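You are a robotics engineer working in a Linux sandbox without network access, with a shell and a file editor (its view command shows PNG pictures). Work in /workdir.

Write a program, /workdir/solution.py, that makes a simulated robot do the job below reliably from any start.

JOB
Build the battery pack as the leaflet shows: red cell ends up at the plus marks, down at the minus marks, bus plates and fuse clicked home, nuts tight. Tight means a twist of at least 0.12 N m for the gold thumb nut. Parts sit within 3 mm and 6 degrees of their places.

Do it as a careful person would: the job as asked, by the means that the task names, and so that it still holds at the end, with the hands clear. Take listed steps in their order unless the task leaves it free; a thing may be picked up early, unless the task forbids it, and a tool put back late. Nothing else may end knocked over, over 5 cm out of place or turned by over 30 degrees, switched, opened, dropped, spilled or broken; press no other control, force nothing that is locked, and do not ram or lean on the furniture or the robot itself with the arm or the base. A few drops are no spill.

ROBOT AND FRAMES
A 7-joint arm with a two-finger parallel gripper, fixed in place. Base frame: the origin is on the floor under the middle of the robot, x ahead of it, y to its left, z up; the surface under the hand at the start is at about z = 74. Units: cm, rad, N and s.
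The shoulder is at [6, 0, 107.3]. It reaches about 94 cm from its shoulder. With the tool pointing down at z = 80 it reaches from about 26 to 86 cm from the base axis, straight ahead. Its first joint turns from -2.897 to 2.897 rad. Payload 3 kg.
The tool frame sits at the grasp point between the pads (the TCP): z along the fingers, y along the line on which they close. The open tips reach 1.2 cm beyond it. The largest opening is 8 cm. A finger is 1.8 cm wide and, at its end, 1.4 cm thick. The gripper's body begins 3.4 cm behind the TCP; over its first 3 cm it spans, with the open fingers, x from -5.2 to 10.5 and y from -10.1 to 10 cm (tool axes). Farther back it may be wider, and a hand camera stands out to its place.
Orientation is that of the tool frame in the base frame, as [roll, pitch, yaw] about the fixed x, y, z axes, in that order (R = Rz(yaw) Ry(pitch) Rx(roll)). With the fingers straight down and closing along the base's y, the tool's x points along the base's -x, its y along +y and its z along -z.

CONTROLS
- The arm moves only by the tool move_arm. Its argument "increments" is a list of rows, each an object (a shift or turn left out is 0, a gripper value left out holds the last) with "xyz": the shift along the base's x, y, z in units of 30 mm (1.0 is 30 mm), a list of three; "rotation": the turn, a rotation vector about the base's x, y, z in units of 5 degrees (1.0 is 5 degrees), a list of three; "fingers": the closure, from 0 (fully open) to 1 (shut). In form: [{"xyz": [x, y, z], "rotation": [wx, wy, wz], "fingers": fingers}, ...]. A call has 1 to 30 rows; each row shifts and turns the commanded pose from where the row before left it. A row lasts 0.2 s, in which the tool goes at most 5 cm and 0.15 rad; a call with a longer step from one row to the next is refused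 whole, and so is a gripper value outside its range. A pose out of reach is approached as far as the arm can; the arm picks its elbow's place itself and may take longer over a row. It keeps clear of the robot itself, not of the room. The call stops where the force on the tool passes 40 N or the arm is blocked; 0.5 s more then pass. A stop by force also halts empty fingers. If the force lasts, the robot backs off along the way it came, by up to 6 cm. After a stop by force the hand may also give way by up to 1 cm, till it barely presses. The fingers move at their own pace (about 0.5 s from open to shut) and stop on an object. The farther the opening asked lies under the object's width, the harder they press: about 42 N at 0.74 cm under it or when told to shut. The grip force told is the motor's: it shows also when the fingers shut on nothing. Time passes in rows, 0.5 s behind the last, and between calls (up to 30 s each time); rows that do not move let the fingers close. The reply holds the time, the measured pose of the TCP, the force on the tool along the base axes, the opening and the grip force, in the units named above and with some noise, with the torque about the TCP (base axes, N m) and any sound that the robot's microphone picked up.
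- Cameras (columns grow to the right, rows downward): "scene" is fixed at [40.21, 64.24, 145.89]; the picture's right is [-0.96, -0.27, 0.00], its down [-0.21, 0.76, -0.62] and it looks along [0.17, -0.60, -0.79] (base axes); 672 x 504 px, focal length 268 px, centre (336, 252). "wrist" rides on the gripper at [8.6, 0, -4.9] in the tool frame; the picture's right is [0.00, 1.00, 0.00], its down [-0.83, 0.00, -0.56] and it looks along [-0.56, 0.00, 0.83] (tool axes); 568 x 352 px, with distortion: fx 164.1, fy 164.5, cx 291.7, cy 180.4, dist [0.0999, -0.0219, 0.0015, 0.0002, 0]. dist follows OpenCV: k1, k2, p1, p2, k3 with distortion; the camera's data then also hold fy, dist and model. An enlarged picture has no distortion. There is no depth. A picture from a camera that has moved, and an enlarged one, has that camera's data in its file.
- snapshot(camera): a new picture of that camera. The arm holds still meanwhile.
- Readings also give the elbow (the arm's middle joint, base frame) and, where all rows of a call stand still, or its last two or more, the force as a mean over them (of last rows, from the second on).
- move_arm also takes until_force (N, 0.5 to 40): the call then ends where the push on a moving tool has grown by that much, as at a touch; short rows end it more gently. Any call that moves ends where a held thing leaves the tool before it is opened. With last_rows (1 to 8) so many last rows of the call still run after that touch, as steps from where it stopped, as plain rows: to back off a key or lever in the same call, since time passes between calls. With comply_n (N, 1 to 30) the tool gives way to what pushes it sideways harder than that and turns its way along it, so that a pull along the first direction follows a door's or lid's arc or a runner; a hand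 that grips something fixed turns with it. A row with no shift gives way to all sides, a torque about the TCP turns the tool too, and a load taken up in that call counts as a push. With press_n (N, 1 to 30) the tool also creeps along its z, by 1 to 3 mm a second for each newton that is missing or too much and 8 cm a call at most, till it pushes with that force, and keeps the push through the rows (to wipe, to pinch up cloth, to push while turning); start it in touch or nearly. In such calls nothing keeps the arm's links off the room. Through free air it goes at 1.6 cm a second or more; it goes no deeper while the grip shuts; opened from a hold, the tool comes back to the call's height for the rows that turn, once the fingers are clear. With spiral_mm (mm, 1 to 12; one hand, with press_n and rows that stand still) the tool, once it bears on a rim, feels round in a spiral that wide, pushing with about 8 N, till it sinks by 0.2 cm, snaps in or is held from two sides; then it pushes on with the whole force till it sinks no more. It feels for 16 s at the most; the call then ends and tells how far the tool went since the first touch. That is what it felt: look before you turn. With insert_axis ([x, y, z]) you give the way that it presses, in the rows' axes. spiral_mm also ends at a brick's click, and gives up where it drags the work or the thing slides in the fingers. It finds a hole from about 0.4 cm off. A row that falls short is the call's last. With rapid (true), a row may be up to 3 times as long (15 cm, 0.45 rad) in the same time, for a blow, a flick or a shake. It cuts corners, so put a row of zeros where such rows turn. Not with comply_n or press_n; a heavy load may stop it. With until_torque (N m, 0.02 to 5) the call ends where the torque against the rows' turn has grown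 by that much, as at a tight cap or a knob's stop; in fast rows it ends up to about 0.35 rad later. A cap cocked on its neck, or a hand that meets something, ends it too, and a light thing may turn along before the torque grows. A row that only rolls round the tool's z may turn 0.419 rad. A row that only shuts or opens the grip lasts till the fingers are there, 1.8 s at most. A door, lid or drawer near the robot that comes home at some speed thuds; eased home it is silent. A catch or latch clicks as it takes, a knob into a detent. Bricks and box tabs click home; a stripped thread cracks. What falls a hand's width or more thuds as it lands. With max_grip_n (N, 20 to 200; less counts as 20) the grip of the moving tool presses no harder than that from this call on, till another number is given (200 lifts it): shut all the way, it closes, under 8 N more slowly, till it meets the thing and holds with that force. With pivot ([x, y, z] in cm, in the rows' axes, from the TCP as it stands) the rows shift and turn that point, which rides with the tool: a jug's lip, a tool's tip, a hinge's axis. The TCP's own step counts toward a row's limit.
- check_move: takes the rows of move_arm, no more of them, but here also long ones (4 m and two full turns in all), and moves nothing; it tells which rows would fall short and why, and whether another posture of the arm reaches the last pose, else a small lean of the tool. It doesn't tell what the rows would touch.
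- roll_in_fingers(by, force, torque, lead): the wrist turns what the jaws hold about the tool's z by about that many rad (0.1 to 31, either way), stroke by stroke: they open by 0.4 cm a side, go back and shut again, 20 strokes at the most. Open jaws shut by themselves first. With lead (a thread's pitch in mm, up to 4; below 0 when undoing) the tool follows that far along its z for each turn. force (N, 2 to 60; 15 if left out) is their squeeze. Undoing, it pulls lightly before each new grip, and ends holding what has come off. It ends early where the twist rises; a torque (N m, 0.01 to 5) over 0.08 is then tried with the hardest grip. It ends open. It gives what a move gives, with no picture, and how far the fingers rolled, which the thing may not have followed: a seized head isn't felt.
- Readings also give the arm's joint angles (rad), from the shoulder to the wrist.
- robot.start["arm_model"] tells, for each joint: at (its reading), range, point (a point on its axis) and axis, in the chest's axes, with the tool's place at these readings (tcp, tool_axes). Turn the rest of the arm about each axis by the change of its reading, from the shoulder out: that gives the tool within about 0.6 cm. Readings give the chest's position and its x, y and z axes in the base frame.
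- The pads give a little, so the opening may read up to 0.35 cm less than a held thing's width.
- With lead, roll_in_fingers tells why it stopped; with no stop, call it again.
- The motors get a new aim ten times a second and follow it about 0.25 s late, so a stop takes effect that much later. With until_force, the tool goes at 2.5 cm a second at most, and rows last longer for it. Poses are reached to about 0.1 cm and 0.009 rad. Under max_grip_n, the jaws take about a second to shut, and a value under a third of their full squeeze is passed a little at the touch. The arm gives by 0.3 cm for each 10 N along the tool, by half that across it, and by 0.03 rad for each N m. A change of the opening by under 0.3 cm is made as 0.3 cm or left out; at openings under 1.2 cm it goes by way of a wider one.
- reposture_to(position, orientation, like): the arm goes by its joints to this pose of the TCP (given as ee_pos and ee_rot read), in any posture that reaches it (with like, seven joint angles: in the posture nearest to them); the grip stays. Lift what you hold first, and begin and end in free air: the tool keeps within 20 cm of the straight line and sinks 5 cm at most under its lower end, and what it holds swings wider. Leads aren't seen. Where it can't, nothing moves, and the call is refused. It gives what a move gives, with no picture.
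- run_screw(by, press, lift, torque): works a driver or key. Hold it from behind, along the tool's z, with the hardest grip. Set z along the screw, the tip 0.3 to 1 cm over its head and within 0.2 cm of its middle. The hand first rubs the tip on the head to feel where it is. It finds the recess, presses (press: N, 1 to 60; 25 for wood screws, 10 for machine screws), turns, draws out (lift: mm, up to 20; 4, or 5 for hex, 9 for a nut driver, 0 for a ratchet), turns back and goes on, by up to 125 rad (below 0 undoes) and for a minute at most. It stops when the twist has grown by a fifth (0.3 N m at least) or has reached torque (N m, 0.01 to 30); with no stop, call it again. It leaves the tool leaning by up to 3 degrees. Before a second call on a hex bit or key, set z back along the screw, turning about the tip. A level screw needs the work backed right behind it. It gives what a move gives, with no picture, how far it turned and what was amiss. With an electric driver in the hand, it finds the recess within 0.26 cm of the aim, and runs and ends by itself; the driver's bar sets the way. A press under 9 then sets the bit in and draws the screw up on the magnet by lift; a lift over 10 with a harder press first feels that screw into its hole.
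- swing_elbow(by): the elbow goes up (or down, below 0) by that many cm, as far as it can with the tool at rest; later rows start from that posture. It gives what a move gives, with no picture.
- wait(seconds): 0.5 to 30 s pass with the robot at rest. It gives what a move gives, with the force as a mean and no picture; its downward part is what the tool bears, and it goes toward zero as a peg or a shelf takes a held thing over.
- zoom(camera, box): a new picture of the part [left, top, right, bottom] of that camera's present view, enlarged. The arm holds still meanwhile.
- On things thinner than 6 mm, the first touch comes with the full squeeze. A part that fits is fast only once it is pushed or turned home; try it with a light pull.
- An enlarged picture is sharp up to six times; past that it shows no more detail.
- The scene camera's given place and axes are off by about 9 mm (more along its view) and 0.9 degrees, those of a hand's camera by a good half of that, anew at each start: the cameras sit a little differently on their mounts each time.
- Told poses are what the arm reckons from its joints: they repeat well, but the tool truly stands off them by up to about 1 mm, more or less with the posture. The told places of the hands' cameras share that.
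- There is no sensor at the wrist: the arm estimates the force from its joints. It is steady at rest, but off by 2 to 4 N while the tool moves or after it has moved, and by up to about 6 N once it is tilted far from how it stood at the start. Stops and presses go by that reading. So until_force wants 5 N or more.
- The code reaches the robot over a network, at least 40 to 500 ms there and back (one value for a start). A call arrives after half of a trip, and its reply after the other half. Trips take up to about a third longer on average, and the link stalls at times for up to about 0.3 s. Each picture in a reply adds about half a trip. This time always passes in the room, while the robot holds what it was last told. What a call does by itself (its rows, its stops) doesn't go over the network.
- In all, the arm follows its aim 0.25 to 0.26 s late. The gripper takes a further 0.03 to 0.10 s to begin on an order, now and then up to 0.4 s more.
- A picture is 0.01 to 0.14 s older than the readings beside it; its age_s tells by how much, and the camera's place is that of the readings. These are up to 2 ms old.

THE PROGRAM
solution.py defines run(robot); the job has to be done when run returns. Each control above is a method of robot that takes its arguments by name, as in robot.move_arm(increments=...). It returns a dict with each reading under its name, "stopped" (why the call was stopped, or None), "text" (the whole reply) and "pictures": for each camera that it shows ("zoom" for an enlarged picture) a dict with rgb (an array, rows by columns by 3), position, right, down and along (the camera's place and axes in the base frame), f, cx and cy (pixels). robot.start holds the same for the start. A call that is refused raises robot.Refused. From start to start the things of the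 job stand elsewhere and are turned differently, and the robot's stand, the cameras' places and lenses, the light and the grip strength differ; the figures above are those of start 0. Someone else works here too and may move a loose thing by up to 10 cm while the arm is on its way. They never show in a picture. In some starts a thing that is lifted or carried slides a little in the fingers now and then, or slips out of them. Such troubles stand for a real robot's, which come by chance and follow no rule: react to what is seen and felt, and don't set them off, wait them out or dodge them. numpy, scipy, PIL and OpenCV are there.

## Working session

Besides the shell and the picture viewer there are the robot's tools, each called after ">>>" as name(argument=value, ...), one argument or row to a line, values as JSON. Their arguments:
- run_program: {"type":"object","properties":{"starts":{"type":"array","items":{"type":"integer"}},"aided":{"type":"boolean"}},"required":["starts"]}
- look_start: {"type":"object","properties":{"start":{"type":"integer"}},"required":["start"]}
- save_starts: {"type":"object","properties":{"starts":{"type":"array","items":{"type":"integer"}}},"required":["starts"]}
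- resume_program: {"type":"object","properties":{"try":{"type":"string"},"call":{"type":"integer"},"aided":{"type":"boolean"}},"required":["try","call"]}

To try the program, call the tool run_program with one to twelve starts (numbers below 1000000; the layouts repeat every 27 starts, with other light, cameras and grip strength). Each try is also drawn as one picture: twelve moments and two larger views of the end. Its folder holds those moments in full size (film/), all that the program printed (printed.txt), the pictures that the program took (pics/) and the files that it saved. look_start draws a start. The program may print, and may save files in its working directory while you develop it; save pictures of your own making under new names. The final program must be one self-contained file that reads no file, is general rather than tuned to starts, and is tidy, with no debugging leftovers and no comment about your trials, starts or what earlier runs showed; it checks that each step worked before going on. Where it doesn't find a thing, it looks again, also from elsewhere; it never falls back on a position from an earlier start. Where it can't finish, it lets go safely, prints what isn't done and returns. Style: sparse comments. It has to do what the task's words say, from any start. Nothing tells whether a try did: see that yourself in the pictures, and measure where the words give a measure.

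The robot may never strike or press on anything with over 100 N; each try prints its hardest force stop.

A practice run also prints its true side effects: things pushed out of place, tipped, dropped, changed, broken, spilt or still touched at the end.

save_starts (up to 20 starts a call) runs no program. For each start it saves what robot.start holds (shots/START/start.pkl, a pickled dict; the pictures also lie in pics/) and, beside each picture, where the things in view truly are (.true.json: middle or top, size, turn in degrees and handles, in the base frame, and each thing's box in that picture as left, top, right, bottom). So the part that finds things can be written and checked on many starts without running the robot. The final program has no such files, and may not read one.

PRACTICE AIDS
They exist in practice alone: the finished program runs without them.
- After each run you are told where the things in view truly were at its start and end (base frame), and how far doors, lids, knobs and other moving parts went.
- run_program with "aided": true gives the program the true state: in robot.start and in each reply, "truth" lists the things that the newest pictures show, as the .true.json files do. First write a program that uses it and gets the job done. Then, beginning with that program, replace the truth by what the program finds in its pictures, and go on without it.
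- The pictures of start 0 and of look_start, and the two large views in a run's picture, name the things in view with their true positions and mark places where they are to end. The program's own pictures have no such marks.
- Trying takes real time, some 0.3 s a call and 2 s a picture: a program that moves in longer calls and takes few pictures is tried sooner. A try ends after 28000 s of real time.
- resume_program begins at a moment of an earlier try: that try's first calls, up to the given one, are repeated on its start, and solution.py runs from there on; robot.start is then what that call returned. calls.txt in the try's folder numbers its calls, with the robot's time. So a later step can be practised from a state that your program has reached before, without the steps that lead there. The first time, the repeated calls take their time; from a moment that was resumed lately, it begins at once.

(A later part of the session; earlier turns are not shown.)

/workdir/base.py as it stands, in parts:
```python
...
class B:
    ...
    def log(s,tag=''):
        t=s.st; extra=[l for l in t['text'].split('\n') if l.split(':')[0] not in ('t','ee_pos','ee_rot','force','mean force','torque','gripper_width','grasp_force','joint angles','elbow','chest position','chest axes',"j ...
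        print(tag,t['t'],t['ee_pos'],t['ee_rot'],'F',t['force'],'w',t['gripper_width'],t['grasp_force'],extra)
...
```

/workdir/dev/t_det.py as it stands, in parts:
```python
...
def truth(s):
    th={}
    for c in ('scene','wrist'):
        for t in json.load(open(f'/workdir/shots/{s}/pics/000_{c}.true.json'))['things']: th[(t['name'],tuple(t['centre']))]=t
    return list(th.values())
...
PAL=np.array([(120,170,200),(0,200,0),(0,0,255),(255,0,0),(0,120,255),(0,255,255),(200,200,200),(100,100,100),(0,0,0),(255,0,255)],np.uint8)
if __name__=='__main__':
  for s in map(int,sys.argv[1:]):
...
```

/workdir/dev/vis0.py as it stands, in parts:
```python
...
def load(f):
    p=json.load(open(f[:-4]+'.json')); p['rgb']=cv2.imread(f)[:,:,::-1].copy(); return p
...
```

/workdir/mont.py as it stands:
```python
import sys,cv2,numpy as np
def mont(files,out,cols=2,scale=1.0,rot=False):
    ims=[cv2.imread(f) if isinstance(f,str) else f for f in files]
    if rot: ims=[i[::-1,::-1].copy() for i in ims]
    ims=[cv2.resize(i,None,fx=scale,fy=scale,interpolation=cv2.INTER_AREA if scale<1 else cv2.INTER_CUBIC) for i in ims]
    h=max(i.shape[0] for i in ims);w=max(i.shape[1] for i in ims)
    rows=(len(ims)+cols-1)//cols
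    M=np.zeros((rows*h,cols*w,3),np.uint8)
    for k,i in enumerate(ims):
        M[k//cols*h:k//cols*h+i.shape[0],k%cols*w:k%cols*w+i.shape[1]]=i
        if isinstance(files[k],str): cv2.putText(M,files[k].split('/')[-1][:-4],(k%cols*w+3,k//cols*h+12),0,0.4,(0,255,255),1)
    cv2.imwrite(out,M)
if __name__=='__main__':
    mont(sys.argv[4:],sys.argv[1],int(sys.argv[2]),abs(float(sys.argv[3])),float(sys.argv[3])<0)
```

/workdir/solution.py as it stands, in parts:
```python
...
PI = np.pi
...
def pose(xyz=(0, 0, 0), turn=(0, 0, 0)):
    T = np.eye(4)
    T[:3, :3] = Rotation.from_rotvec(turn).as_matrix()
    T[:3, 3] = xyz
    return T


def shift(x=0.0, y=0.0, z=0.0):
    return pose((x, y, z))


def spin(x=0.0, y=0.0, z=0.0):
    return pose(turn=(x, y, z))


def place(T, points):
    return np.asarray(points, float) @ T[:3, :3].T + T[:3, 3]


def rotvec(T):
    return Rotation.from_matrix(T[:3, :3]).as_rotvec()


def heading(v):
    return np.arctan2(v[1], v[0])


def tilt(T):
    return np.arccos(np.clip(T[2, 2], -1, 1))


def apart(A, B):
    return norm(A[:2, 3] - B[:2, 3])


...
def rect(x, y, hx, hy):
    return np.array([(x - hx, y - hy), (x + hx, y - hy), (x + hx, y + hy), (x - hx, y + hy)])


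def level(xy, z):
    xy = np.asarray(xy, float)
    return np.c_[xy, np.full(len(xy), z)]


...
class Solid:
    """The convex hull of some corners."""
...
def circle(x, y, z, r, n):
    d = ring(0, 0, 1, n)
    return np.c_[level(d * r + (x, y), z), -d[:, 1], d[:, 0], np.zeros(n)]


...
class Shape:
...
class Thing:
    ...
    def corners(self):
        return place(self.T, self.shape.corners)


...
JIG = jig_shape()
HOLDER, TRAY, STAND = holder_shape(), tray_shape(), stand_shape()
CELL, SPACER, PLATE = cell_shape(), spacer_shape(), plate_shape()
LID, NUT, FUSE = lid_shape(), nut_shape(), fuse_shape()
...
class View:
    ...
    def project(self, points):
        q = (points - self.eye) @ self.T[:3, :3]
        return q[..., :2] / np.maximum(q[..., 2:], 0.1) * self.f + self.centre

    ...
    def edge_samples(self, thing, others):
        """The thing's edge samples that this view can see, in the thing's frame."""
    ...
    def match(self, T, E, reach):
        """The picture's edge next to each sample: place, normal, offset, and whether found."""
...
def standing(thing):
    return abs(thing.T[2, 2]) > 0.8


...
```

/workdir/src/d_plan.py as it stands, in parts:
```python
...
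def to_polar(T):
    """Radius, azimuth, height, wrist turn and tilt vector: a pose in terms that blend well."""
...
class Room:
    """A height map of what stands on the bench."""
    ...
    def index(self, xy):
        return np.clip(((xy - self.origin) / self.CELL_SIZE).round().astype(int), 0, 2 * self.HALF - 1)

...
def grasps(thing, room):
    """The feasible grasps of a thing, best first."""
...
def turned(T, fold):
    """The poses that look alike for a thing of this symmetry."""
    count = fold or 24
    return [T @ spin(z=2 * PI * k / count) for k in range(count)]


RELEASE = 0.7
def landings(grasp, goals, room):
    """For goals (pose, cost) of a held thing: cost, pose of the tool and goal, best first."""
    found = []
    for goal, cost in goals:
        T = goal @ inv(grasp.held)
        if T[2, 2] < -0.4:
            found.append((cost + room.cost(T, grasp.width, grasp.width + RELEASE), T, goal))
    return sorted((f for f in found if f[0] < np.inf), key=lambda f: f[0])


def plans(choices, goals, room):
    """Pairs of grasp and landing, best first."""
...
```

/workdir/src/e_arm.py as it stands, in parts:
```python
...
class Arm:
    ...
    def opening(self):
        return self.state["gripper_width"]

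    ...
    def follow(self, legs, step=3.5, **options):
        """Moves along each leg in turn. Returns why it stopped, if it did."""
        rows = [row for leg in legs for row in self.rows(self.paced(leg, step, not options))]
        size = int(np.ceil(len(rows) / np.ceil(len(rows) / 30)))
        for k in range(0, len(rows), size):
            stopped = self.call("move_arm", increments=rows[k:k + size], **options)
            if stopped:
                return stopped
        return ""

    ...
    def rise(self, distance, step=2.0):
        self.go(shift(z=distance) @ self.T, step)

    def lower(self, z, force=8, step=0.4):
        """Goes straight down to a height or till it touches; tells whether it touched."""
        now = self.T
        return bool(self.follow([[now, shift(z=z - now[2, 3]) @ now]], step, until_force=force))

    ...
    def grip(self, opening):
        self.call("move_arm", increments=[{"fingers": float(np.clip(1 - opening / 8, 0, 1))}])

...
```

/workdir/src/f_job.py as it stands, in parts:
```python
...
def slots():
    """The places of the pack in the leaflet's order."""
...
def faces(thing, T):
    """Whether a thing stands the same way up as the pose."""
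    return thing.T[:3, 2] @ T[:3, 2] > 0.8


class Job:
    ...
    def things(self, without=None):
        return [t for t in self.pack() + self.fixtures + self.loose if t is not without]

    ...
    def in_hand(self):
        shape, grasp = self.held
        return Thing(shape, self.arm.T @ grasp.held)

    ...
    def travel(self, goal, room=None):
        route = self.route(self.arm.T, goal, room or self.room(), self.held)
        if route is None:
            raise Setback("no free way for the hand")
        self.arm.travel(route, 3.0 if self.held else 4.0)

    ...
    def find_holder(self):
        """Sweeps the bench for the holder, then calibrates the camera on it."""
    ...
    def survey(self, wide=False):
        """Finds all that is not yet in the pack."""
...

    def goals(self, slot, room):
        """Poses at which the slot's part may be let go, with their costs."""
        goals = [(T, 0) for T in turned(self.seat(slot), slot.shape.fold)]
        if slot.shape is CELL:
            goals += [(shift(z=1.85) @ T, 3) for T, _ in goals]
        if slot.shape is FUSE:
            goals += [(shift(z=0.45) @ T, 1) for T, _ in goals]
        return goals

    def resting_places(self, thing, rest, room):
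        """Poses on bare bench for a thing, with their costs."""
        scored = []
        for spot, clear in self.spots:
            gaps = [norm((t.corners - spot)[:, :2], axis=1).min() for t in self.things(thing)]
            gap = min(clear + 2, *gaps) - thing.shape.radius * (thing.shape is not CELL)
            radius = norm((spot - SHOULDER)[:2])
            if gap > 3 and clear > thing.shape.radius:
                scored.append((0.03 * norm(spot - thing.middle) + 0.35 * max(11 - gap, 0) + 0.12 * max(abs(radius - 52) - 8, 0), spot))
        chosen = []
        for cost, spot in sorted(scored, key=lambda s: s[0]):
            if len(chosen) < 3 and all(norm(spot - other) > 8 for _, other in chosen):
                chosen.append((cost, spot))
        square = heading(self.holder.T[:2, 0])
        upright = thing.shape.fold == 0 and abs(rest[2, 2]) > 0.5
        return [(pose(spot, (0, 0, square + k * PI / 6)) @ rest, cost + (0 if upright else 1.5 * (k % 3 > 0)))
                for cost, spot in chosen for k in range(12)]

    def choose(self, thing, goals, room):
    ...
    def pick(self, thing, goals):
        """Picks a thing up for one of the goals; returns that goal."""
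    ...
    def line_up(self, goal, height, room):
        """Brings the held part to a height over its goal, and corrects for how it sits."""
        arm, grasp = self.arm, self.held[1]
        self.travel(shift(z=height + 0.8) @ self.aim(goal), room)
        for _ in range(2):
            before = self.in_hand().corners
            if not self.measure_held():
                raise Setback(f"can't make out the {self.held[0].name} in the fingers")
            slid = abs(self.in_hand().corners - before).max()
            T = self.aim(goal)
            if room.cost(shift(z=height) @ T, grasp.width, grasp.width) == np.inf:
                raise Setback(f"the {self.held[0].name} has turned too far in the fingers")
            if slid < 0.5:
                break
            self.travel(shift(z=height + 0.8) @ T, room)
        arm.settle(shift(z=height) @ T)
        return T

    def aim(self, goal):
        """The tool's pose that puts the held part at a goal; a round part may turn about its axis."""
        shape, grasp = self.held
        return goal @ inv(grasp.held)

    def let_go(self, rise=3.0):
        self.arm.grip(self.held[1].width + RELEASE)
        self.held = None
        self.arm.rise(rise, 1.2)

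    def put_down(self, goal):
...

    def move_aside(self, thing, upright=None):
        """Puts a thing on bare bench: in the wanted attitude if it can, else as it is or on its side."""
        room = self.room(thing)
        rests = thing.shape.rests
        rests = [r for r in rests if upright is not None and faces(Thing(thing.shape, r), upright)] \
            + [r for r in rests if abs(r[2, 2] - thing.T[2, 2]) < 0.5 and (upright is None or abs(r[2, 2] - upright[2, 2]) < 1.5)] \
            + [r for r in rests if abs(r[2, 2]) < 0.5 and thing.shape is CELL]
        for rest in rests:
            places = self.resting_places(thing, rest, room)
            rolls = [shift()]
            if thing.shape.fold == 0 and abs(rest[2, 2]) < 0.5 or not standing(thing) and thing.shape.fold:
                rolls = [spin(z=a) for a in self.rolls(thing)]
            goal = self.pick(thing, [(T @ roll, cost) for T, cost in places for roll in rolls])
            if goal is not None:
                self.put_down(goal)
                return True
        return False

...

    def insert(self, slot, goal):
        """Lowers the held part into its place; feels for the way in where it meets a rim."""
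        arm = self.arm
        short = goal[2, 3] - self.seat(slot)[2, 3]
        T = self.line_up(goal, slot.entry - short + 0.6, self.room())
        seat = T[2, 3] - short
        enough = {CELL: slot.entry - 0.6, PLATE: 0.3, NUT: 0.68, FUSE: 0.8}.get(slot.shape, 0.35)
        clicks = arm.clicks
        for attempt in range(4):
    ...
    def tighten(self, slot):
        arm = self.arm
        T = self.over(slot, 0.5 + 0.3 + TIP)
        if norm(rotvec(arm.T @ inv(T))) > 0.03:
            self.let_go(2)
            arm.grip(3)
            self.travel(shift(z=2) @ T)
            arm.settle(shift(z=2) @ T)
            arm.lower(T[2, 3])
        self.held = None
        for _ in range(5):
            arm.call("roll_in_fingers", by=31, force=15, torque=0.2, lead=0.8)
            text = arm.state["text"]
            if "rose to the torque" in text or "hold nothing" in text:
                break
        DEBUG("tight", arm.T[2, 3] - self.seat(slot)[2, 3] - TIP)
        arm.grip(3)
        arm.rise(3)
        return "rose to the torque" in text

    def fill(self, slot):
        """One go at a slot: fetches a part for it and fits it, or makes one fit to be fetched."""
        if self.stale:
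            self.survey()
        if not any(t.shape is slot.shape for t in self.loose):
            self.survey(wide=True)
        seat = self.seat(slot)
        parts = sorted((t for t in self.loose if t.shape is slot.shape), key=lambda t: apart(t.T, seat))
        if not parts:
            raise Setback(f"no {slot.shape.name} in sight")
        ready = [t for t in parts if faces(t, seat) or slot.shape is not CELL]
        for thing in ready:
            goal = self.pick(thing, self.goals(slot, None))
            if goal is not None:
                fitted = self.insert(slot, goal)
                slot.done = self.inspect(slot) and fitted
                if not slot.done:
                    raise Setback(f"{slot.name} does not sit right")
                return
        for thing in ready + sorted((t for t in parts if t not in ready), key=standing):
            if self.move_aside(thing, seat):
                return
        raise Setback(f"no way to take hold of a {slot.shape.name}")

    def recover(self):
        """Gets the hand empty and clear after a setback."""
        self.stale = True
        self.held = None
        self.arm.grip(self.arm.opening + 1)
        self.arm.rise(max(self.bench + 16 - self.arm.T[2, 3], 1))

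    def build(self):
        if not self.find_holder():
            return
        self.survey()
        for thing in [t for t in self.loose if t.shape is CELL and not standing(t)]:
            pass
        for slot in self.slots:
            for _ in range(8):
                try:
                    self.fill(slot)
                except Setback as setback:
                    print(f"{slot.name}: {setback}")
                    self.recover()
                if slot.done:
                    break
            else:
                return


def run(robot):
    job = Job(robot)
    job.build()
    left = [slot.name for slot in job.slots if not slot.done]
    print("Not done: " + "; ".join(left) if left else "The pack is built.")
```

```bash
cd /workdir; python3 - <<'EOF'
s=open('src/d_plan.py').read()
s=s.replace("        if T[2, 2] < -0.4:\n","        if T[2, 2] < -0.4 and abs(T[2, 1]) < 0.14:\n")
open('src/d_plan.py','w').write(s)
s=open('src/f_job.py').read()
a=s.index("    def move_aside"); b=s.index("    def insert")
s=s[:a]+'''    def move_aside(self, thing, wanted):
        """Puts a thing on bare bench: the wanted way up if it can, else as it is or on its side."""
        rests = sorted(thing.shape.rests, key=lambda rest: abs(rest[2, 2] - wanted[2, 2]))
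        for rest in rests[:2]:
            goal = self.pick(thing, self.resting_places(thing, rest))
            if goal is not None:
                self.put_down(goal)
                return True
        return False

'''+s[b:]
s=s.replace("def resting_places(self, thing, rest, room):","def resting_places(self, thing, rest):")
s=s.replace('''        return [(pose(spot, (0, 0, square + k * PI / 6)) @ rest, cost + (0 if upright else 1.5 * (k % 3 > 0)))
                for cost, spot in chosen for k in range(12)]
''','''        rolls = turned(rest, 0) if standing(thing) and not upright and thing.shape.fold == 0 else [rest]
        return [(pose(spot, (0, 0, square + k * PI / 6)) @ roll, cost + (0 if upright else 1.5 * (k % 3 > 0)))
                for cost, spot in chosen for k in range(12) for roll in rolls]
''')
s=s.replace("def goals(self, slot, room):","def goals(self, slot):").replace("self.goals(slot, None)","self.goals(slot)")
a=s.index("    def aim(self"); b=s.index("    def let_go"); s=s[:a]+s[b:]
s=s.replace("self.aim(goal)","goal @ inv(grasp.held)")
a=s.index("    def recover"); b=s.index("def run(robot)")
s=s[:a]+'''    def recover(self):
        """Gets the hand empty and clear after a setback."""
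        arm = self.arm
        try:
            if self.held and arm.opening > 0.4:
                thing = self.in_hand()
                arm.rise(max(self.bench + 12 - thing.corners[:, 2].min(), 0.5))
                rest = min(thing.shape.rests, key=lambda rest: abs(rest[2, 2] - thing.T[2, 2]))
                options = landings(self.held[1], self.resting_places(thing, rest), self.room())
                if options:
                    self.travel(shift(z=1.5) @ options[0][1])
                arm.lower(self.bench)
        except Setback as setback:
            print(setback)
        self.stale, self.held = True, None
        arm.grip(arm.opening + RELEASE)
        arm.follow([[arm.T, shift(z=max(self.bench + 16 - arm.T[2, 3], 1)) @ arm.T]], 2.0)

    def awkward(self):
        """A part that will be hard to fetch once the pack has grown, and the way up that it needs."""
        cells = [t for t in self.loose if t.shape is CELL]
        for thing in cells:
            if not standing(thing):
                yield thing, spin(x=0 if sum(t.T[2, 2] > 0.8 for t in cells) < 4 else PI)
        for thing in [t for t in self.loose if t not in cells]:
            k = max(k for k, slot in enumerate(self.slots) if slot.shape is thing.shape)
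            pack = [self.holder] + [Thing(s.shape, self.seat(s)) for s in self.slots[:k]]
            later = [t for t in self.loose if t is not thing and any(t.shape is s.shape for s in self.slots[k:])]
            choices = grasps(thing, Room(self.holder.T[:3, 3], pack + self.fixtures + later))
            if not choices or choices[0].cost > 6:
                yield thing, thing.T

    def prepare(self):
        """While the holder is still low, stands up lying cells and moves parts out of tight corners."""
        for _ in range(8):
            try:
                if self.stale:
                    self.survey()
                if not any(self.move_aside(thing, wanted) for thing, wanted in self.awkward()):
                    return
            except Setback as setback:
                print(setback)
                self.recover()

    def build(self):
        if not self.find_holder():
            return
        self.prepare()
        for slot in self.slots:
            for _ in range(8):
                try:
                    self.fill(slot)
                except Setback as setback:
                    print(f"{slot.name}: {setback}")
                    self.recover()
                if slot.done:
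                    break
            else:
                return


'''+s[b:]
open('src/f_job.py','w').write(s)
EOF
cat > dev/debug.py <<'EOF'


_N = [0, 0.0]
def _draw(view, things, others=()):
    im = np.ascontiguousarray(((view.image / 16) ** 2 - 4).clip(0, 255).astype(np.uint8)[:, :, ::-1])
    for t in things:
        if not t.shape.edges: continue
        E = view.edge_samples(t, list(others) + [o for o in things if o is not t and o.shape.edges])
        _, _, off, found = view.match(t.T, E, 3)
        for p, ok in zip(view.project(place(t.T, E[:, :3])), found & (abs(off) < 1.6)):
            cv2.circle(im, tuple(np.int32(p * 16)), 14, (255, 255, 0) if ok else (255, 0, 255), -1, cv2.LINE_AA, 4)
    return im[::-1, ::-1]
def _save(tag, im):
    _N[0] += 1; name = f"d{_N[0]:03d}_{tag}.jpg"; cv2.imwrite(name, im, [cv2.IMWRITE_JPEG_QUALITY, 88]); return name[:4]
def _r(x, n=2): return np.round(np.asarray(x, float), n).tolist()
def _p(T): return f"{_r(T[:3, 3])} yaw {np.degrees(heading(T[:2, 0] if abs(T[2, 2]) > .7 else T[:2, 2])):.1f} tilt {np.degrees(tilt(T)):.1f}"
def _t(T): p = to_polar(T); return f"{_r(T[:3, 3], 1)} turn {np.degrees(p[3]):.0f} lean {np.degrees(np.arcsin(T[2, 0])):.0f}"
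def DEBUG(tag, *a):
    if tag in ("move_arm", "roll_in_fingers"):
        st, args = a; _N[1] = st["t"]
        skip = ('t', 'ee_pos', 'ee_rot', 'force', 'mean force', 'torque', 'gripper_width', 'grasp_force', 'joint angles', 'elbow', 'chest position', 'chest axes', "joints allow a turn about the tool's z of")
        extra = [l[:150] for l in st['text'].split('\n') if l.split(':')[0] not in skip]
        if "until_force" in args and st["stopped"] and "push" in st["stopped"][:80]: extra = [e for e in extra if not e.startswith("stopped")]
        if extra: print(f"   [{st['t']:.0f}] z {st['ee_pos'][2]} w {st['gripper_width']} F {st['force']}", extra)
        return
    if tag == "survey":
        job, views = a; things = job.things()
        ims = [_draw(v, things) for v in views]; ims += [ims[0] * 0] * (-len(ims) % 4)
        name = _save(tag, np.vstack([np.hstack(ims[k:k + 4]) for k in range(0, len(ims), 4)]))
        out = name, "holder", _p(job.holder.T), "mount", _r(job.mount[:3, 3]), [t.shape.name for t in job.fixtures], [f"{t.shape.name}{_r(t.middle, 1)}t{np.degrees(tilt(t.T)):.0f}" for t in job.loose]
    elif tag == "relook":
        view, fitted, support, merit, thing, others = a
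        out = _save(tag, _draw(view, [fitted], others)), fitted.shape.name, _p(fitted.T), "d", _r(fitted.middle - thing.middle), f"sup {support:.2f} col {merit:.2f}"
    elif tag == "held":
        view, fitted, support, T, grasp, others = a; new = inv(T) @ fitted.T; m = fitted.shape.middle
        out = _save(tag, _draw(view, [fitted], others)), "d", _r(place(new, m) - place(grasp.held, m)), _r(np.degrees(rotvec(new @ inv(grasp.held))), 1), f"sup {support:.2f}"
    elif tag == "pack":
        view, fitted, support, old, others = a; d = inv(old.T) @ fitted.T
        out = "d", _r(d[:3, 3]), _r(np.degrees(rotvec(d)[2])), f"sup {support:.2f}"
    elif tag == "part":
        view, found, support, off, others = a
        out = _save(tag, _draw(view, [found, others[-1]], others[:-1])), _r(off), f"sup {support:.2f}"
    elif tag == "plan":
        thing, (cost, grasp, T, goal) = a
        out = f"cost {grasp.cost:.1f}/{cost:.1f} w {grasp.width} open {grasp.opening:.1f}", _t(grasp.T), "->", _t(T)
    else:
        out = [_r(x) if isinstance(x, (float, np.ndarray)) else x for x in a]
    print(f"[{_N[1]:.0f}]", tag, *out)
EOF
cat > build.sh <<'EOF'
#!/bin/sh
cd /workdir
if [ "$1" = final ]; then cat src/[a-z]_*.py | grep -v '^ *DEBUG(' > solution.py; else cat src/[a-z]_*.py dev/debug.py > solution.py; fi
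python3 -c "import solution"
EOF
./build.sh
cat > dev/t_plan.py <<'EOF'
from t_det import *
import solution as S
H={0:(56,12,0),1:(56,7,0),2:(56,2,0),3:(38.2,48.1,45),4:(38.2,55.2,45),5:(41.7,44.5,45),6:(45.3,55.2,45),7:(56,12,0),8:(71,7,0),9:(34.7,51.6,45),10:(45.3,48.1,45),11:(56,17,0),12:(34.6,51.6,45),13:(45.3,48.1,45)}
class R: pass
def world(s):
    r=R(); r.start=pickle.load(open(f'/workdir/shots/{s}/start.pkl','rb')); j=Job(r)
    x,y,a=H[s]; T=pose((x,y,74),(0,0,np.radians(a-90))); j.holder=Thing(HOLDER,T)
    j.fixtures=[Thing(JIG,T),Thing(TRAY,T@pose((-19.1,4.7,0),(0,0,PI/2))),Thing(STAND,T@shift(17.5,13.7))]
    foot=rect(5,28,25,7); j.fixtures.append(Thing(Shape('leaflet',[Solid(np.vstack([level(foot,0),level(foot+(0,15),30)]))],[],[]),T))
    for t in truth(s):
        n=t['name']; c=np.array(t['centre']); yaw=np.radians(t['yaw'])
        sh=[v for k,v in {'lithium':CELL,'spacer':SPACER,'plate':PLATE,'lid':LID,'nut':NUT,'fuse':FUSE}.items() if k in n]
        if not sh: continue
        sh=sh[0]
        if sh is CELL:
            P=pose(c,(0,PI*(t['tilt']>150),0)) if abs(t['tilt']-90)>30 else pose(c,(0,0,np.radians(a-90)))@spin(y=PI/2)
        else: P=pose((c[0],c[1],74),(0,0,yaw))@sh.rests[0]
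        j.loose.append(Thing(sh,P))
    j.spots=[(place(T,(v,u,0)),min(8,u+23)) for v in range(-30,31,3) for u in range(-18,15,3)]
    return j
if __name__=='__main__':
  for s in map(int,sys.argv[1:]):
    j=world(s); t0=time.time(); out=[]
    for th,w in list(j.awkward()):
        room=j.room(th); G=grasps(th,room); o=f'AWK {th.shape.name}{place(inv(j.holder.T),th.middle)[:2].round()} g{len(G)}'
        for rest in sorted(th.shape.rests,key=lambda r:abs(r[2,2]-w[2,2]))[:2]:
            P=plans(G,j.resting_places(th,rest),room)
            if P: o+=f' rest{rest[2,2]:.0f} {P[0][1].cost:.1f}/{P[0][0]:.1f}'; th.T=P[0][3]; break
        out.append(o)
    for slot in j.slots:
        seat=j.seat(slot); parts=sorted((t for t in j.loose if t.shape is slot.shape and (faces(t,seat) or t.shape is not CELL)),key=lambda t:apart(t.T,seat)); o=slot.name[:5]+' -'
        for th in parts:
            room=j.room(th); G=grasps(th,room); P=plans(G,j.goals(slot),room)
            if P:
                c,g,T,goal=P[0]; o=f"{slot.name[:4]} {g.cost:.1f}/{c:.1f}"+(f" L{np.degrees(np.arcsin(g.T[2,0])):.0f}" if abs(g.T[2,0])>.05 else '')+('*' if goal[2,3]>seat[2,3]+.1 else '')+(f' w{g.width}' if g.width>5.4 else ''); j.loose.remove(th); break
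            o+=f' NOPLAN g{len(G)}'
        slot.done=True; out.append(o.replace('red- ',''))
    print(s,round(time.time()-t0),' | '.join(out))
EOF
cd dev; (python3 t_plan.py 0 1 2 3 4 5 6 > /tmp/a.txt 2>&1 &  python3 t_plan.py 7 8 9 10 11 12 13 > /tmp/b.txt 2>&1; wait); cat /tmp/a.txt /tmp/b.txt
```

```text
0 4 0.0/0.2 | 0.0/0.7 | 0.0/0.0 | red-u - NOPLAN g0 | 0.0/0.7 | 0.0/3.6* | 0.0/0.7 | 0.0/3.7* | spac 0.1/0.8 | bus  0.8/1.9 L10 | bus  0.7/1.4 | lid 1.6/1.8 w5.8 | nut  0.4/1.0 | nut  0.4/1.0 | fuse - NOPLAN g42
1 4 0.0/0.1 | 0.0/0.7 | 0.0/0.0 | 0.0/0.3 | 0.0/0.7 | 0.0/3.6* | 0.0/0.7 | 0.0/3.7* | spac 0.0/0.7 | bus  1.1/1.8 | bus  0.5/1.1 | lid 0.0/0.7 | nut  2.7/4.1 L-29 | nut  0.4/1.0 | fuse 2.4/6.5 L30*
2 4 0.0/0.2 | 0.0/0.6 | 0.0/0.0 | 0.0/0.3 | 0.0/0.7 | 0.0/3.6* | 0.0/0.7 | 0.0/3.7* | spac 0.1/0.8 | bus  0.6/1.3 | bus  0.5/1.2 | lid 1.6/2.1 w5.8 | nut  0.3/1.0 | nut  0.3/0.9 | fuse 3.6/7.7 L30*
3 3 0.0/0.2 | 0.0/0.7 | 0.0/0.0 | 0.0/0.3 | 0.0/0.7 | 0.0/3.6* | 0.0/0.7 | 0.0/3.7* | spac 0.0/0.7 | bus  0.6/1.3 | bus  0.5/1.1 | lid 0.2/0.9 | nut  0.3/0.9 | nut 2 - | fuse 3.6/6.2 L30*
4 3 0.0/0.1 | 0.0/0.7 | 0.3/0.6 L-10 | 0.9/2.1 L-20 | 0.0/0.7 | 0.5/4.7 L-20* | 0.0/0.7 | 0.3/4.2 L-10* | spac 0.1/0.8 | bus  2.2/2.9 | bus  0.9/2.1 L-20 | lid 0.2/0.9 | nut  0.5/1.1 | nut  0.3/0.9 | fuse 2.6/4.8 L47*
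5 4 0.0/0.1 | 0.0/0.7 | 0.0/0.0 | red-u - NOPLAN g0 | 0.0/0.7 | 0.0/3.6* | 0.0/0.7 | 0.0/3.7* | spac 0.1/0.8 | bus  1.2/2.1 L-10 | bus  0.5/1.2 | lid 0.2/0.9 | nut  0.5/1.1 | nut  0.3/0.9 | fuse 2.4/5.0 L30*
6 4 AWK nut[-1.  8.] g70 rest1 0.5/2.3 | 0.1/0.2 | 0.0/0.7 | 1.4/2.4 L-29 | 0.0/0.3 | 0.0/0.7 | 0.8/5.1 L-29* | 0.3/1.0 | 0.5/4.7 L-20* | spac 0.1/0.8 | bus  1.4/2.4 L10 | bus  1.6/2.8 L-20 | lid 0.7/1.4 | nut  0.3/0.9 | nut  0.3/0.9 | fuse - NOPLAN g9
7 4 0.0/0.2 | 0.0/0.7 | 0.0/0.0 | 0.0/0.3 | 0.0/0.7 | 0.0/3.6* | 0.0/0.7 | 0.0/3.7* | spac 0.1/0.8 | bus  0.8/1.5 | bus  0.7/1.4 | lid 0.1/0.8 | nut  1.1/1.9 L-10 | nut  0.6/1.3 | fuse - NOPLAN g65
8 3 AWK cell[-10.   3.] g0 | AWK cell[-10.   6.] g0 | 0.0/0.2 | 1.4/5.3 L-29* | red-u - | red-u - | 0.0/0.7 | 0.8/4.6 L-10* | 0.0/0.7 | 0.3/4.2 L-10* | spac 0.2/0.9 | bus  3.3/4.3 L10 | bus  1.2/2.5 L20 | lid 0.1/0.9 | nut  0.5/1.1 | nut  0.9/2.0 L-20 | fuse 6.6/9.5 L-29*
9 4 AWK cell[-10.   3.] g0 | 0.0/0.2 | 0.0/0.7 | 0.3/0.6 L-10 | red-u - | 0.0/0.7 | 0.2/3.8* | 0.0/0.7 | 0.0/3.7* | spac 0.2/0.9 | bus  0.6/1.3 | bus  0.5/1.2 | lid 1.2/1.9 | nut  0.4/1.0 | nut  0.4/1.0 | fuse - NOPLAN g20
10 3 0.0/0.1 | 0.0/0.7 | 0.0/0.0 | 0.0/0.3 | 0.0/0.7 | 0.3/4.1 L-10* | 0.0/0.7 | 0.0/3.7* | spac 0.2/0.9 | bus  0.7/1.3 | bus  0.4/1.1 | lid 0.1/0.9 | nut  1.1/1.7 | nut  0.5/1.1 | fuse - NOPLAN g26
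11 4 0.0/0.1 | 0.0/0.7 | 0.0/0.0 | 0.0/0.3 | 0.0/0.7 | 0.0/3.6* | 0.0/0.7 | 0.0/3.7* | spac 0.1/0.8 | bus  0.7/1.4 | bus  1.3/2.3 L10 | lid 0.2/0.9 | nut  0.3/0.9 | nut  0.3/0.9 | fuse - NOPLAN g31
12 4 0.0/0.1 | 0.0/0.7 | 0.6/1.2 L-20 | 0.1/0.4 | 0.0/0.7 | 0.2/3.8* | 0.0/0.7 | 0.0/3.7* | spac 0.1/0.8 | bus  0.7/1.4 | bus  0.9/1.6 | lid 1.6/1.8 w5.8 | nut  1.1/2.5 L-29 | nut  0.4/1.0 | fuse 5.3/8.2 L-29*
13 3 AWK cell[-22.  -9.] g37 rest0 1.3/2.4 | 0.0/0.1 | 0.0/0.7 | 1.7/2.7 L30 | red-u - | 0.0/0.7 | 0.3/4.1 L-10* | 0.0/0.7 | 0.0/3.7* | spac 0.1/0.9 | bus  2.2/3.5 L20 | bus  1.1/1.8 | lid 0.2/0.9 | nut  1.6/2.5 L-10 | nut  0.8/1.4 | fuse 4.6/7.2 L30*
```

```bash
cd /workdir; wc -l src/*.py dev/*.py; cat build.sh; cat src/a_geom.py src/b_parts.py
```

```text
   119 src/a_geom.py
   171 src/b_parts.py
   386 src/c_vision.py
   230 src/d_plan.py
   106 src/e_arm.py
   588 src/f_job.py
    24 dev/col.py
    48 dev/debug.py
    89 dev/dims.py
    35 dev/fit_holder.py
    47 dev/t_det.py
    15 dev/t_h.py
    13 dev/t_hand.py
    38 dev/t_plan.py
    29 dev/tri.py
    56 dev/tri2.py
    20 dev/tri3.py
    60 dev/vis0.py
  2074 total
#!/bin/sh
cd /workdir
if [ "$1" = final ]; then cat src/[a-z]_*.py | grep -v '^ *DEBUG(' > solution.py; else cat src/[a-z]_*.py dev/debug.py > solution.py; fi
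python3 -c "import solution"
"""Builds the battery pack: cells, spacer, bus plates, lid, thumb nuts, fuse.

Lengths are in cm, angles in rad; poses are 4x4 matrices in the base frame.
"""
from dataclasses import dataclass, field
from itertools import product

import cv2
import numpy as np
from numpy.linalg import inv, norm
from scipy.optimize import least_squares
from scipy.spatial import ConvexHull
from scipy.spatial.transform import Rotation

PI = np.pi
UP = np.array([0.0, 0.0, 1.0])


# ---------------------------------------------------------------- geometry

def pose(xyz=(0, 0, 0), turn=(0, 0, 0)):
    T = np.eye(4)
    T[:3, :3] = Rotation.from_rotvec(turn).as_matrix()
    T[:3, 3] = xyz
    return T


def shift(x=0.0, y=0.0, z=0.0):
    return pose((x, y, z))


def spin(x=0.0, y=0.0, z=0.0):
    return pose(turn=(x, y, z))


def place(T, points):
    return np.asarray(points, float) @ T[:3, :3].T + T[:3, 3]


def rotvec(T):
    return Rotation.from_matrix(T[:3, :3]).as_rotvec()


def heading(v):
    return np.arctan2(v[1], v[0])


def tilt(T):
    return np.arccos(np.clip(T[2, 2], -1, 1))


def apart(A, B):
    return norm(A[:2, 3] - B[:2, 3])


def ring(x, y, r, n=12):
    a = (np.arange(n) + 0.5) * 2 * PI / n
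    return np.c_[x + r * np.cos(a), y + r * np.sin(a)]


def rect(x, y, hx, hy):
    return np.array([(x - hx, y - hy), (x + hx, y - hy), (x + hx, y + hy), (x - hx, y + hy)])


def level(xy, z):
    xy = np.asarray(xy, float)
    return np.c_[xy, np.full(len(xy), z)]


def lattice(hx, hy, nx, ny):
    return np.array(list(product(np.linspace(-hx, hx, nx), np.linspace(-hy, hy, ny))))


class Solid:
    """The convex hull of some corners."""

    def __init__(self, corners):
        self.corners = np.asarray(corners, float)
        self.planes = np.unique(ConvexHull(self.corners).equations.round(5), axis=0)

    def hides(self, points, eye, margin):
        start = points @ self.planes[:, :3].T + self.planes[:, 3] - margin
        rate = (eye - points) @ self.planes[:, :3].T
        t = -start / np.where(abs(rate) < 1e-9, 1e-9, rate)
        enter = np.where(rate <= -1e-9, t, 0).max(1)
        leave = np.where(rate > -1e-9, t, 1).min(1)
        return leave > enter


def prism(outline, z0, z1):
    return Solid(np.vstack([level(outline, z0), level(outline, z1)]))


# An edge is an array of samples, each a point and a direction.

def line(a, b, n):
    a, b = np.array(a, float), np.array(b, float)
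    t = (np.arange(n)[:, None] + 0.5) / n
    return np.c_[a + t * (b - a), np.tile((b - a) / norm(b - a), (n, 1))]


def loop(corners, step, trim=0.0):
    sides = []
    for a, b in zip(corners, np.roll(corners, -1, axis=0)):
        cut = (b - a) / norm(b - a) * trim
        sides.append(line(a + cut, b - cut, max(1, round(norm(b - a - 2 * cut) / step))))
    return np.vstack(sides)


def circle(x, y, z, r, n):
    d = ring(0, 0, 1, n)
    return np.c_[level(d * r + (x, y), z), -d[:, 1], d[:, 0], np.zeros(n)]


def flanks(x, y, r, z0, z1, n, eye):
    d = eye[:2] - (x, y)
    angles = heading(d) + np.array([-1, 1]) * np.arccos(min(r / max(norm(d), 1e-6), 1))
    feet = np.c_[x + r * np.cos(angles), y + r * np.sin(angles)]
    return np.vstack([line((*p, z0), (*p, z1), n) for p in feet])


# ---------------------------------------------------------------- the parts

WOOD, GREEN, RED, BLUE, ORANGE, GOLD, GREY, DIM, BLACK, KNOWN, AROUND = range(11)

COLUMNS = (-3.75, -1.25, 1.25, 3.75)
POCKETS = list(product(COLUMNS, (-1.25, 1.25)))
PEGS = (-2.5, 2.5)
POSTS = (-6.2, 6.2)
SOCKET = -1.0

# Heights over the bench of the holder and of the parts' undersides in the pack.
RIM_Z, POST_Z = 3.96, 10.5
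CELL_Z, SPACER_Z, PLATE_Z, LID_Z, NUT_Z, FUSE_Z = 0.9, 6.6, 7.9, 7.8, 9.55, 10.88


@dataclass(eq=False)
class Shape:
    name: str
    solids: list
    edges: list
    probes: list                                  # (colour, points), main colour first
    rods: list = field(default_factory=list)      # (x, y, r, z0, z1, samples)
    rests: list = field(default_factory=lambda: [np.eye(4)])
    fold: int = 1                                 # symmetry about z; 0 is round

    def __post_init__(self):
        self.corners = np.vstack([s.corners for s in self.solids])
        self.middle = (self.corners.min(0) + self.corners.max(0)) / 2
        self.radius = norm(self.corners - self.middle, axis=1).max()
        self.colours = [colour for colour, _ in self.probes]

    def outline(self, eye):
        return np.vstack(self.edges + [flanks(*rod, eye) for rod in self.rods])


@dataclass(eq=False)
class Thing:
    shape: Shape
    T: np.ndarray

    @property
    def middle(self):
        return place(self.T, self.shape.middle)

    @property
    def corners(self):
        return place(self.T, self.shape.corners)


def jig_shape():
    solids = [prism(rect(0, 0, 9.0, 3.8), 0, 0.4)]
    solids += [prism(rect(0, s * 2.95, 4.2, 0.25), 0, 1.2) for s in (-1, 1)]
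    solids += [prism(rect(s * 7.45, 0, 0.3, 1.0), 0, 1.2) for s in (-1, 1)]
    return Shape("jig", solids, [loop(level(rect(0, 0, 8.985, 3.786), 0.4), 0.9)],
                 [(GREY, level(loop(level(rect(0, 0, 8.5, 3.4), 0), 1.5)[:, :2], 0.4))], fold=2)


def holder_shape():
    solids = [prism(rect(0, 0, 5.15, 2.65), 0, RIM_Z), prism(rect(0, 0, 7.1, 1.2), 0, 1.8)]
    edges = [loop(level(rect(0, 0, 5.152, 2.651), RIM_Z), 0.65)]
    edges += [circle(x, y, RIM_Z, 1.215, 14) for x, y in POCKETS]
    for x, y in product(COLUMNS, (-2.688, 2.688)):
        edges.append(loop(np.insert(rect(x, 2.795, 0.912, 0.965), 1, y, axis=1), 0.6))
    rods = []
    for x in POSTS:
        solids += [prism(ring(x, 0, 0.47), 0, SPACER_Z), prism(ring(x, 0, 0.27), 0, POST_Z)]
        rods += [(x, 0, 0.45, 3.0, 6.3, 6), (x, 0, 0.24, 7.0, 10.1, 8)]
    probes = [(BLACK, level(lattice(4.9, 2.4, 9, 5), RIM_Z)), JIG.probes[0],
              (WOOD, loop(level(rect(0, 0, 9.8, 4.6), 0), 3)[:, :3])]
    return Shape("holder", solids, edges, probes, rods, fold=2)


def tray_shape():
    rings = list(product((-7.2, -2.4, 2.4, 7.2), (-2.4, 2.4)))
    solids = [prism(rect(0, 0, 9.4, 4.6), 0, 0.4)] + [prism(ring(x, y, 1.45), 0, 1.8) for x, y in rings]
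    return Shape("tray", solids, [loop(level(rect(0, 0, 9.39, 4.59), 0.4), 0.9)],
                 [(GREY, level(lattice(9.1, 4.3, 11, 7), 0.4))], fold=2)


def stand_shape():
    solids = [prism(rect(0, 0, 2.4, 1.2), 0, 0.2), prism(rect(0, 0, 1.8, 0.7), 0, 1.5)]
    edges = [loop(level(rect(0, 0, 2.39, 1.2), 0.2), 0.4), loop(level(rect(0, 0, 1.8, 0.7), 1.5), 0.4, 0.3)]
    points = np.vstack([level(lattice(2.2, 1.0, 7, 4), 0.2), level(lattice(1.5, 0.5, 5, 2), 1.5)])
    return Shape("fuse stand", solids, edges, [(GREY, points)], fold=2)


def cell_shape():
    edges = [circle(0, 0, 3.42, 1.04, 20), circle(0, 0, 3.5, 0.49, 10), circle(0, 0, 2.2, 1.05, 20),
             circle(0, 0, -3.48, 1.0, 20), circle(0, 0, -3.5, 0.85, 14)]
    probes = [(GREEN, np.vstack([level(ring(0, 0, 0.8, 6), z) for z in np.linspace(-2.9, 1.1, 7)])),
              (RED, np.vstack([level(ring(0, 0, 0.85, 10), z) for z in (3.0, 3.4)])),
              (GREY, level(ring(0, 0, 0.45, 10), -3.5))]
    rests = [shift(z=3.5), shift(z=3.5) @ spin(x=PI), shift(z=1.04) @ spin(y=PI / 2)]
    return Shape("cell", [prism(ring(0, 0, 1.06, 16), -3.5, 3.5)], edges, probes,
                 [(0, 0, 1.025, -3.3, 2.1, 16), (0, 0, 1.05, 2.3, 3.3, 3)], rests, 0)


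def eared_slab(hx, hy, top):
    """The solids and edges that spacer and lid have in common."""
    ear = np.array([(5.3, 1.3), (5.6, 1.3), (6.85, 0.87), (7.1, 0.3)])
    ears = np.vstack([ear * s for s in product((-1, 1), repeat=2)])
    edges = [circle(x, 0, top, 0.293, 10) for x in POSTS]
    for s, z in product((-1, 1), (0, top)):
        edges.append(line((-hx, s * hy, z), (hx, s * hy, z), 14))
        edges += [line((t * hx, s * 1.4, z), (t * hx, s * hy, z), 4) for t in (-1, 1)]
    for s, t in product((-1, 1), repeat=2):
        edges.append(line((t * 5.6, s * 1.3, top), (t * 6.85, s * 0.87, top), 3))
    return [prism(rect(0, 0, hx, hy), 0, top), prism(ears, 0, top)], edges


def spacer_shape():
    solids, edges = eared_slab(5.15, 2.645, 1.2)
    solids += [prism(rect(x, 0, 0.28, 0.28), 1.2, 1.85) for x in PEGS]
    edges += [circle(x, y, 1.2, 1.1, 12) for x, y in POCKETS]
    webs = np.vstack([lattice(4.95, 2.4, 5, 3), lattice(5.6, 0.9, 2, 2), lattice(6.7, 0.45, 2, 2)])
    return Shape("spacer", solids, edges,
                 [(GREY, np.vstack([level(webs, 1.2)] * 2 + [level(lattice(4.95, 2.45, 5, 2), 0.2)]))], fold=2)


def lid_shape():
    solids, edges = eared_slab(5.2, 2.62, 1.78)
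    solids += [prism(rect(SOCKET, 0, 1.8, 0.69), 1.78, 3.08), prism(rect(2.6, 0, 0.4, 0.78), 1.78, 3.35)]
    edges += [loop(level(rect(SOCKET, 0, 1.8, 0.69), z), 0.35, 0.3) for z in (1.78, 3.08)]
    edges += [loop(level(rect(SOCKET + x, 0, 0.475, 0.125), 3.08), 0.2, 0.05) for x in (-0.83, 0.83)]
    edges += [loop(level(rect(2.6, 0, 0.4, 0.78), z), 0.35, 0.2) for z in (1.78, 3.35)]
    top = np.vstack([lattice(4.9, 2.35, 9, 2), lattice(6.7, 0.45, 2, 2), lattice(4.6, 0.8, 2, 2)])
    probes = [(BLUE, np.vstack([level(top, 1.78), level(lattice(4.9, 2.35, 5, 2), 0.2)])),
              (BLACK, level(lattice(1.4, 0.3, 5, 2) + (SOCKET, 0), 2.7)),
              (GOLD, level(lattice(0.15, 0.4, 2, 3) + (2.6, 0), 2.5))]
    return Shape("lid", solids, edges, probes)


def plate_shape():
    rounded = np.vstack([rect(0, 0, 2.1, 1.7), rect(0, 0, 1.7, 2.1)])
    edges = [loop(level(rect(0, 0, 2.09, 2.09), z), 0.3, 0.6) for z in (0.03, 0.2)]
    edges += [circle(x, y, 0.2, 0.395, 10) for x, y in rect(0, 0, 1.25, 1.25)]
    edges += [loop(level(rect(0, 0, 0.735, 0.735), z), 0.3, 0.1) for z in (0.2, 1.16)]
    probes = [(ORANGE, loop(level(rect(0, 0, 1.88, 1.88), 0.2), 0.45, 0.3)[:, :3]),
              (BLACK, level(lattice(0.5, 0.5, 4, 4), 0.9)),
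              (GREY, level(rect(0, 0, 1.25, 1.25), 0.2))]
    return Shape("bus plate", [prism(rounded, 0, 0.2), prism(rect(0, 0, 0.74, 0.74), 0.2, 1.17)],
                 edges, probes, fold=4)


def nut_shape():
    edges = [circle(0, 0, 1.2, 0.83, 24), circle(0, 0, 0, 0.83, 24), circle(0, 0, 1.2, 0.28, 14)]
    points = np.vstack([level(ring(0, 0, 0.62, 8), z) for z in (0.2, 1.1)])
    return Shape("nut", [prism(ring(0, 0, 0.85, 16), 0, 1.2)], edges, [(GOLD, points)],
                 [(0, 0, 0.84, 0.1, 1.1, 5)], [np.eye(4), shift(-0.6, 0, 0.84) @ spin(y=PI / 2)], 0)


def fuse_shape():
    solids = [prism(rect(0, 0, 1.44, 0.44), 0, 2.05)]
    edges = [loop(level(rect(0, 0, 1.425, 0.42), z), 0.25, 0.1) for z in (0, 2.05)]
    edges += [line((x, y, 0.1), (x, y, 1.95), 7) for x, y in rect(0, 0, 1.425, 0.42)]
    for x in (-0.83, 0.83):
        solids.append(prism(rect(x, 0, 0.4, 0.02), -1.25, 0))
        edges += [line((x + s, 0, -0.1), (x + s, 0, -0.9), 5) for s in (-0.42, 0.42)]
        edges.append(line((x - 0.22, 0, -1.25), (x + 0.22, 0, -1.25), 4))
    body = np.array(list(product(np.linspace(-1.25, 1.25, 4), (-0.3, 0.3), (0.2, 1.0, 1.85))))
    blades = np.array(list(product((-0.95, -0.7, 0.7, 0.95), (0,), (-0.6, -1.0))))
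    return Shape("fuse", solids, edges, [(ORANGE, body), (GREY, blades)],
                 rests=[shift(0, 0.4, 0.44) @ spin(x=PI / 2)], fold=2)


JIG = jig_shape()
HOLDER, TRAY, STAND = holder_shape(), tray_shape(), stand_shape()
CELL, SPACER, PLATE = cell_shape(), spacer_shape(), plate_shape()
LID, NUT, FUSE = lid_shape(), nut_shape(), fuse_shape()
```

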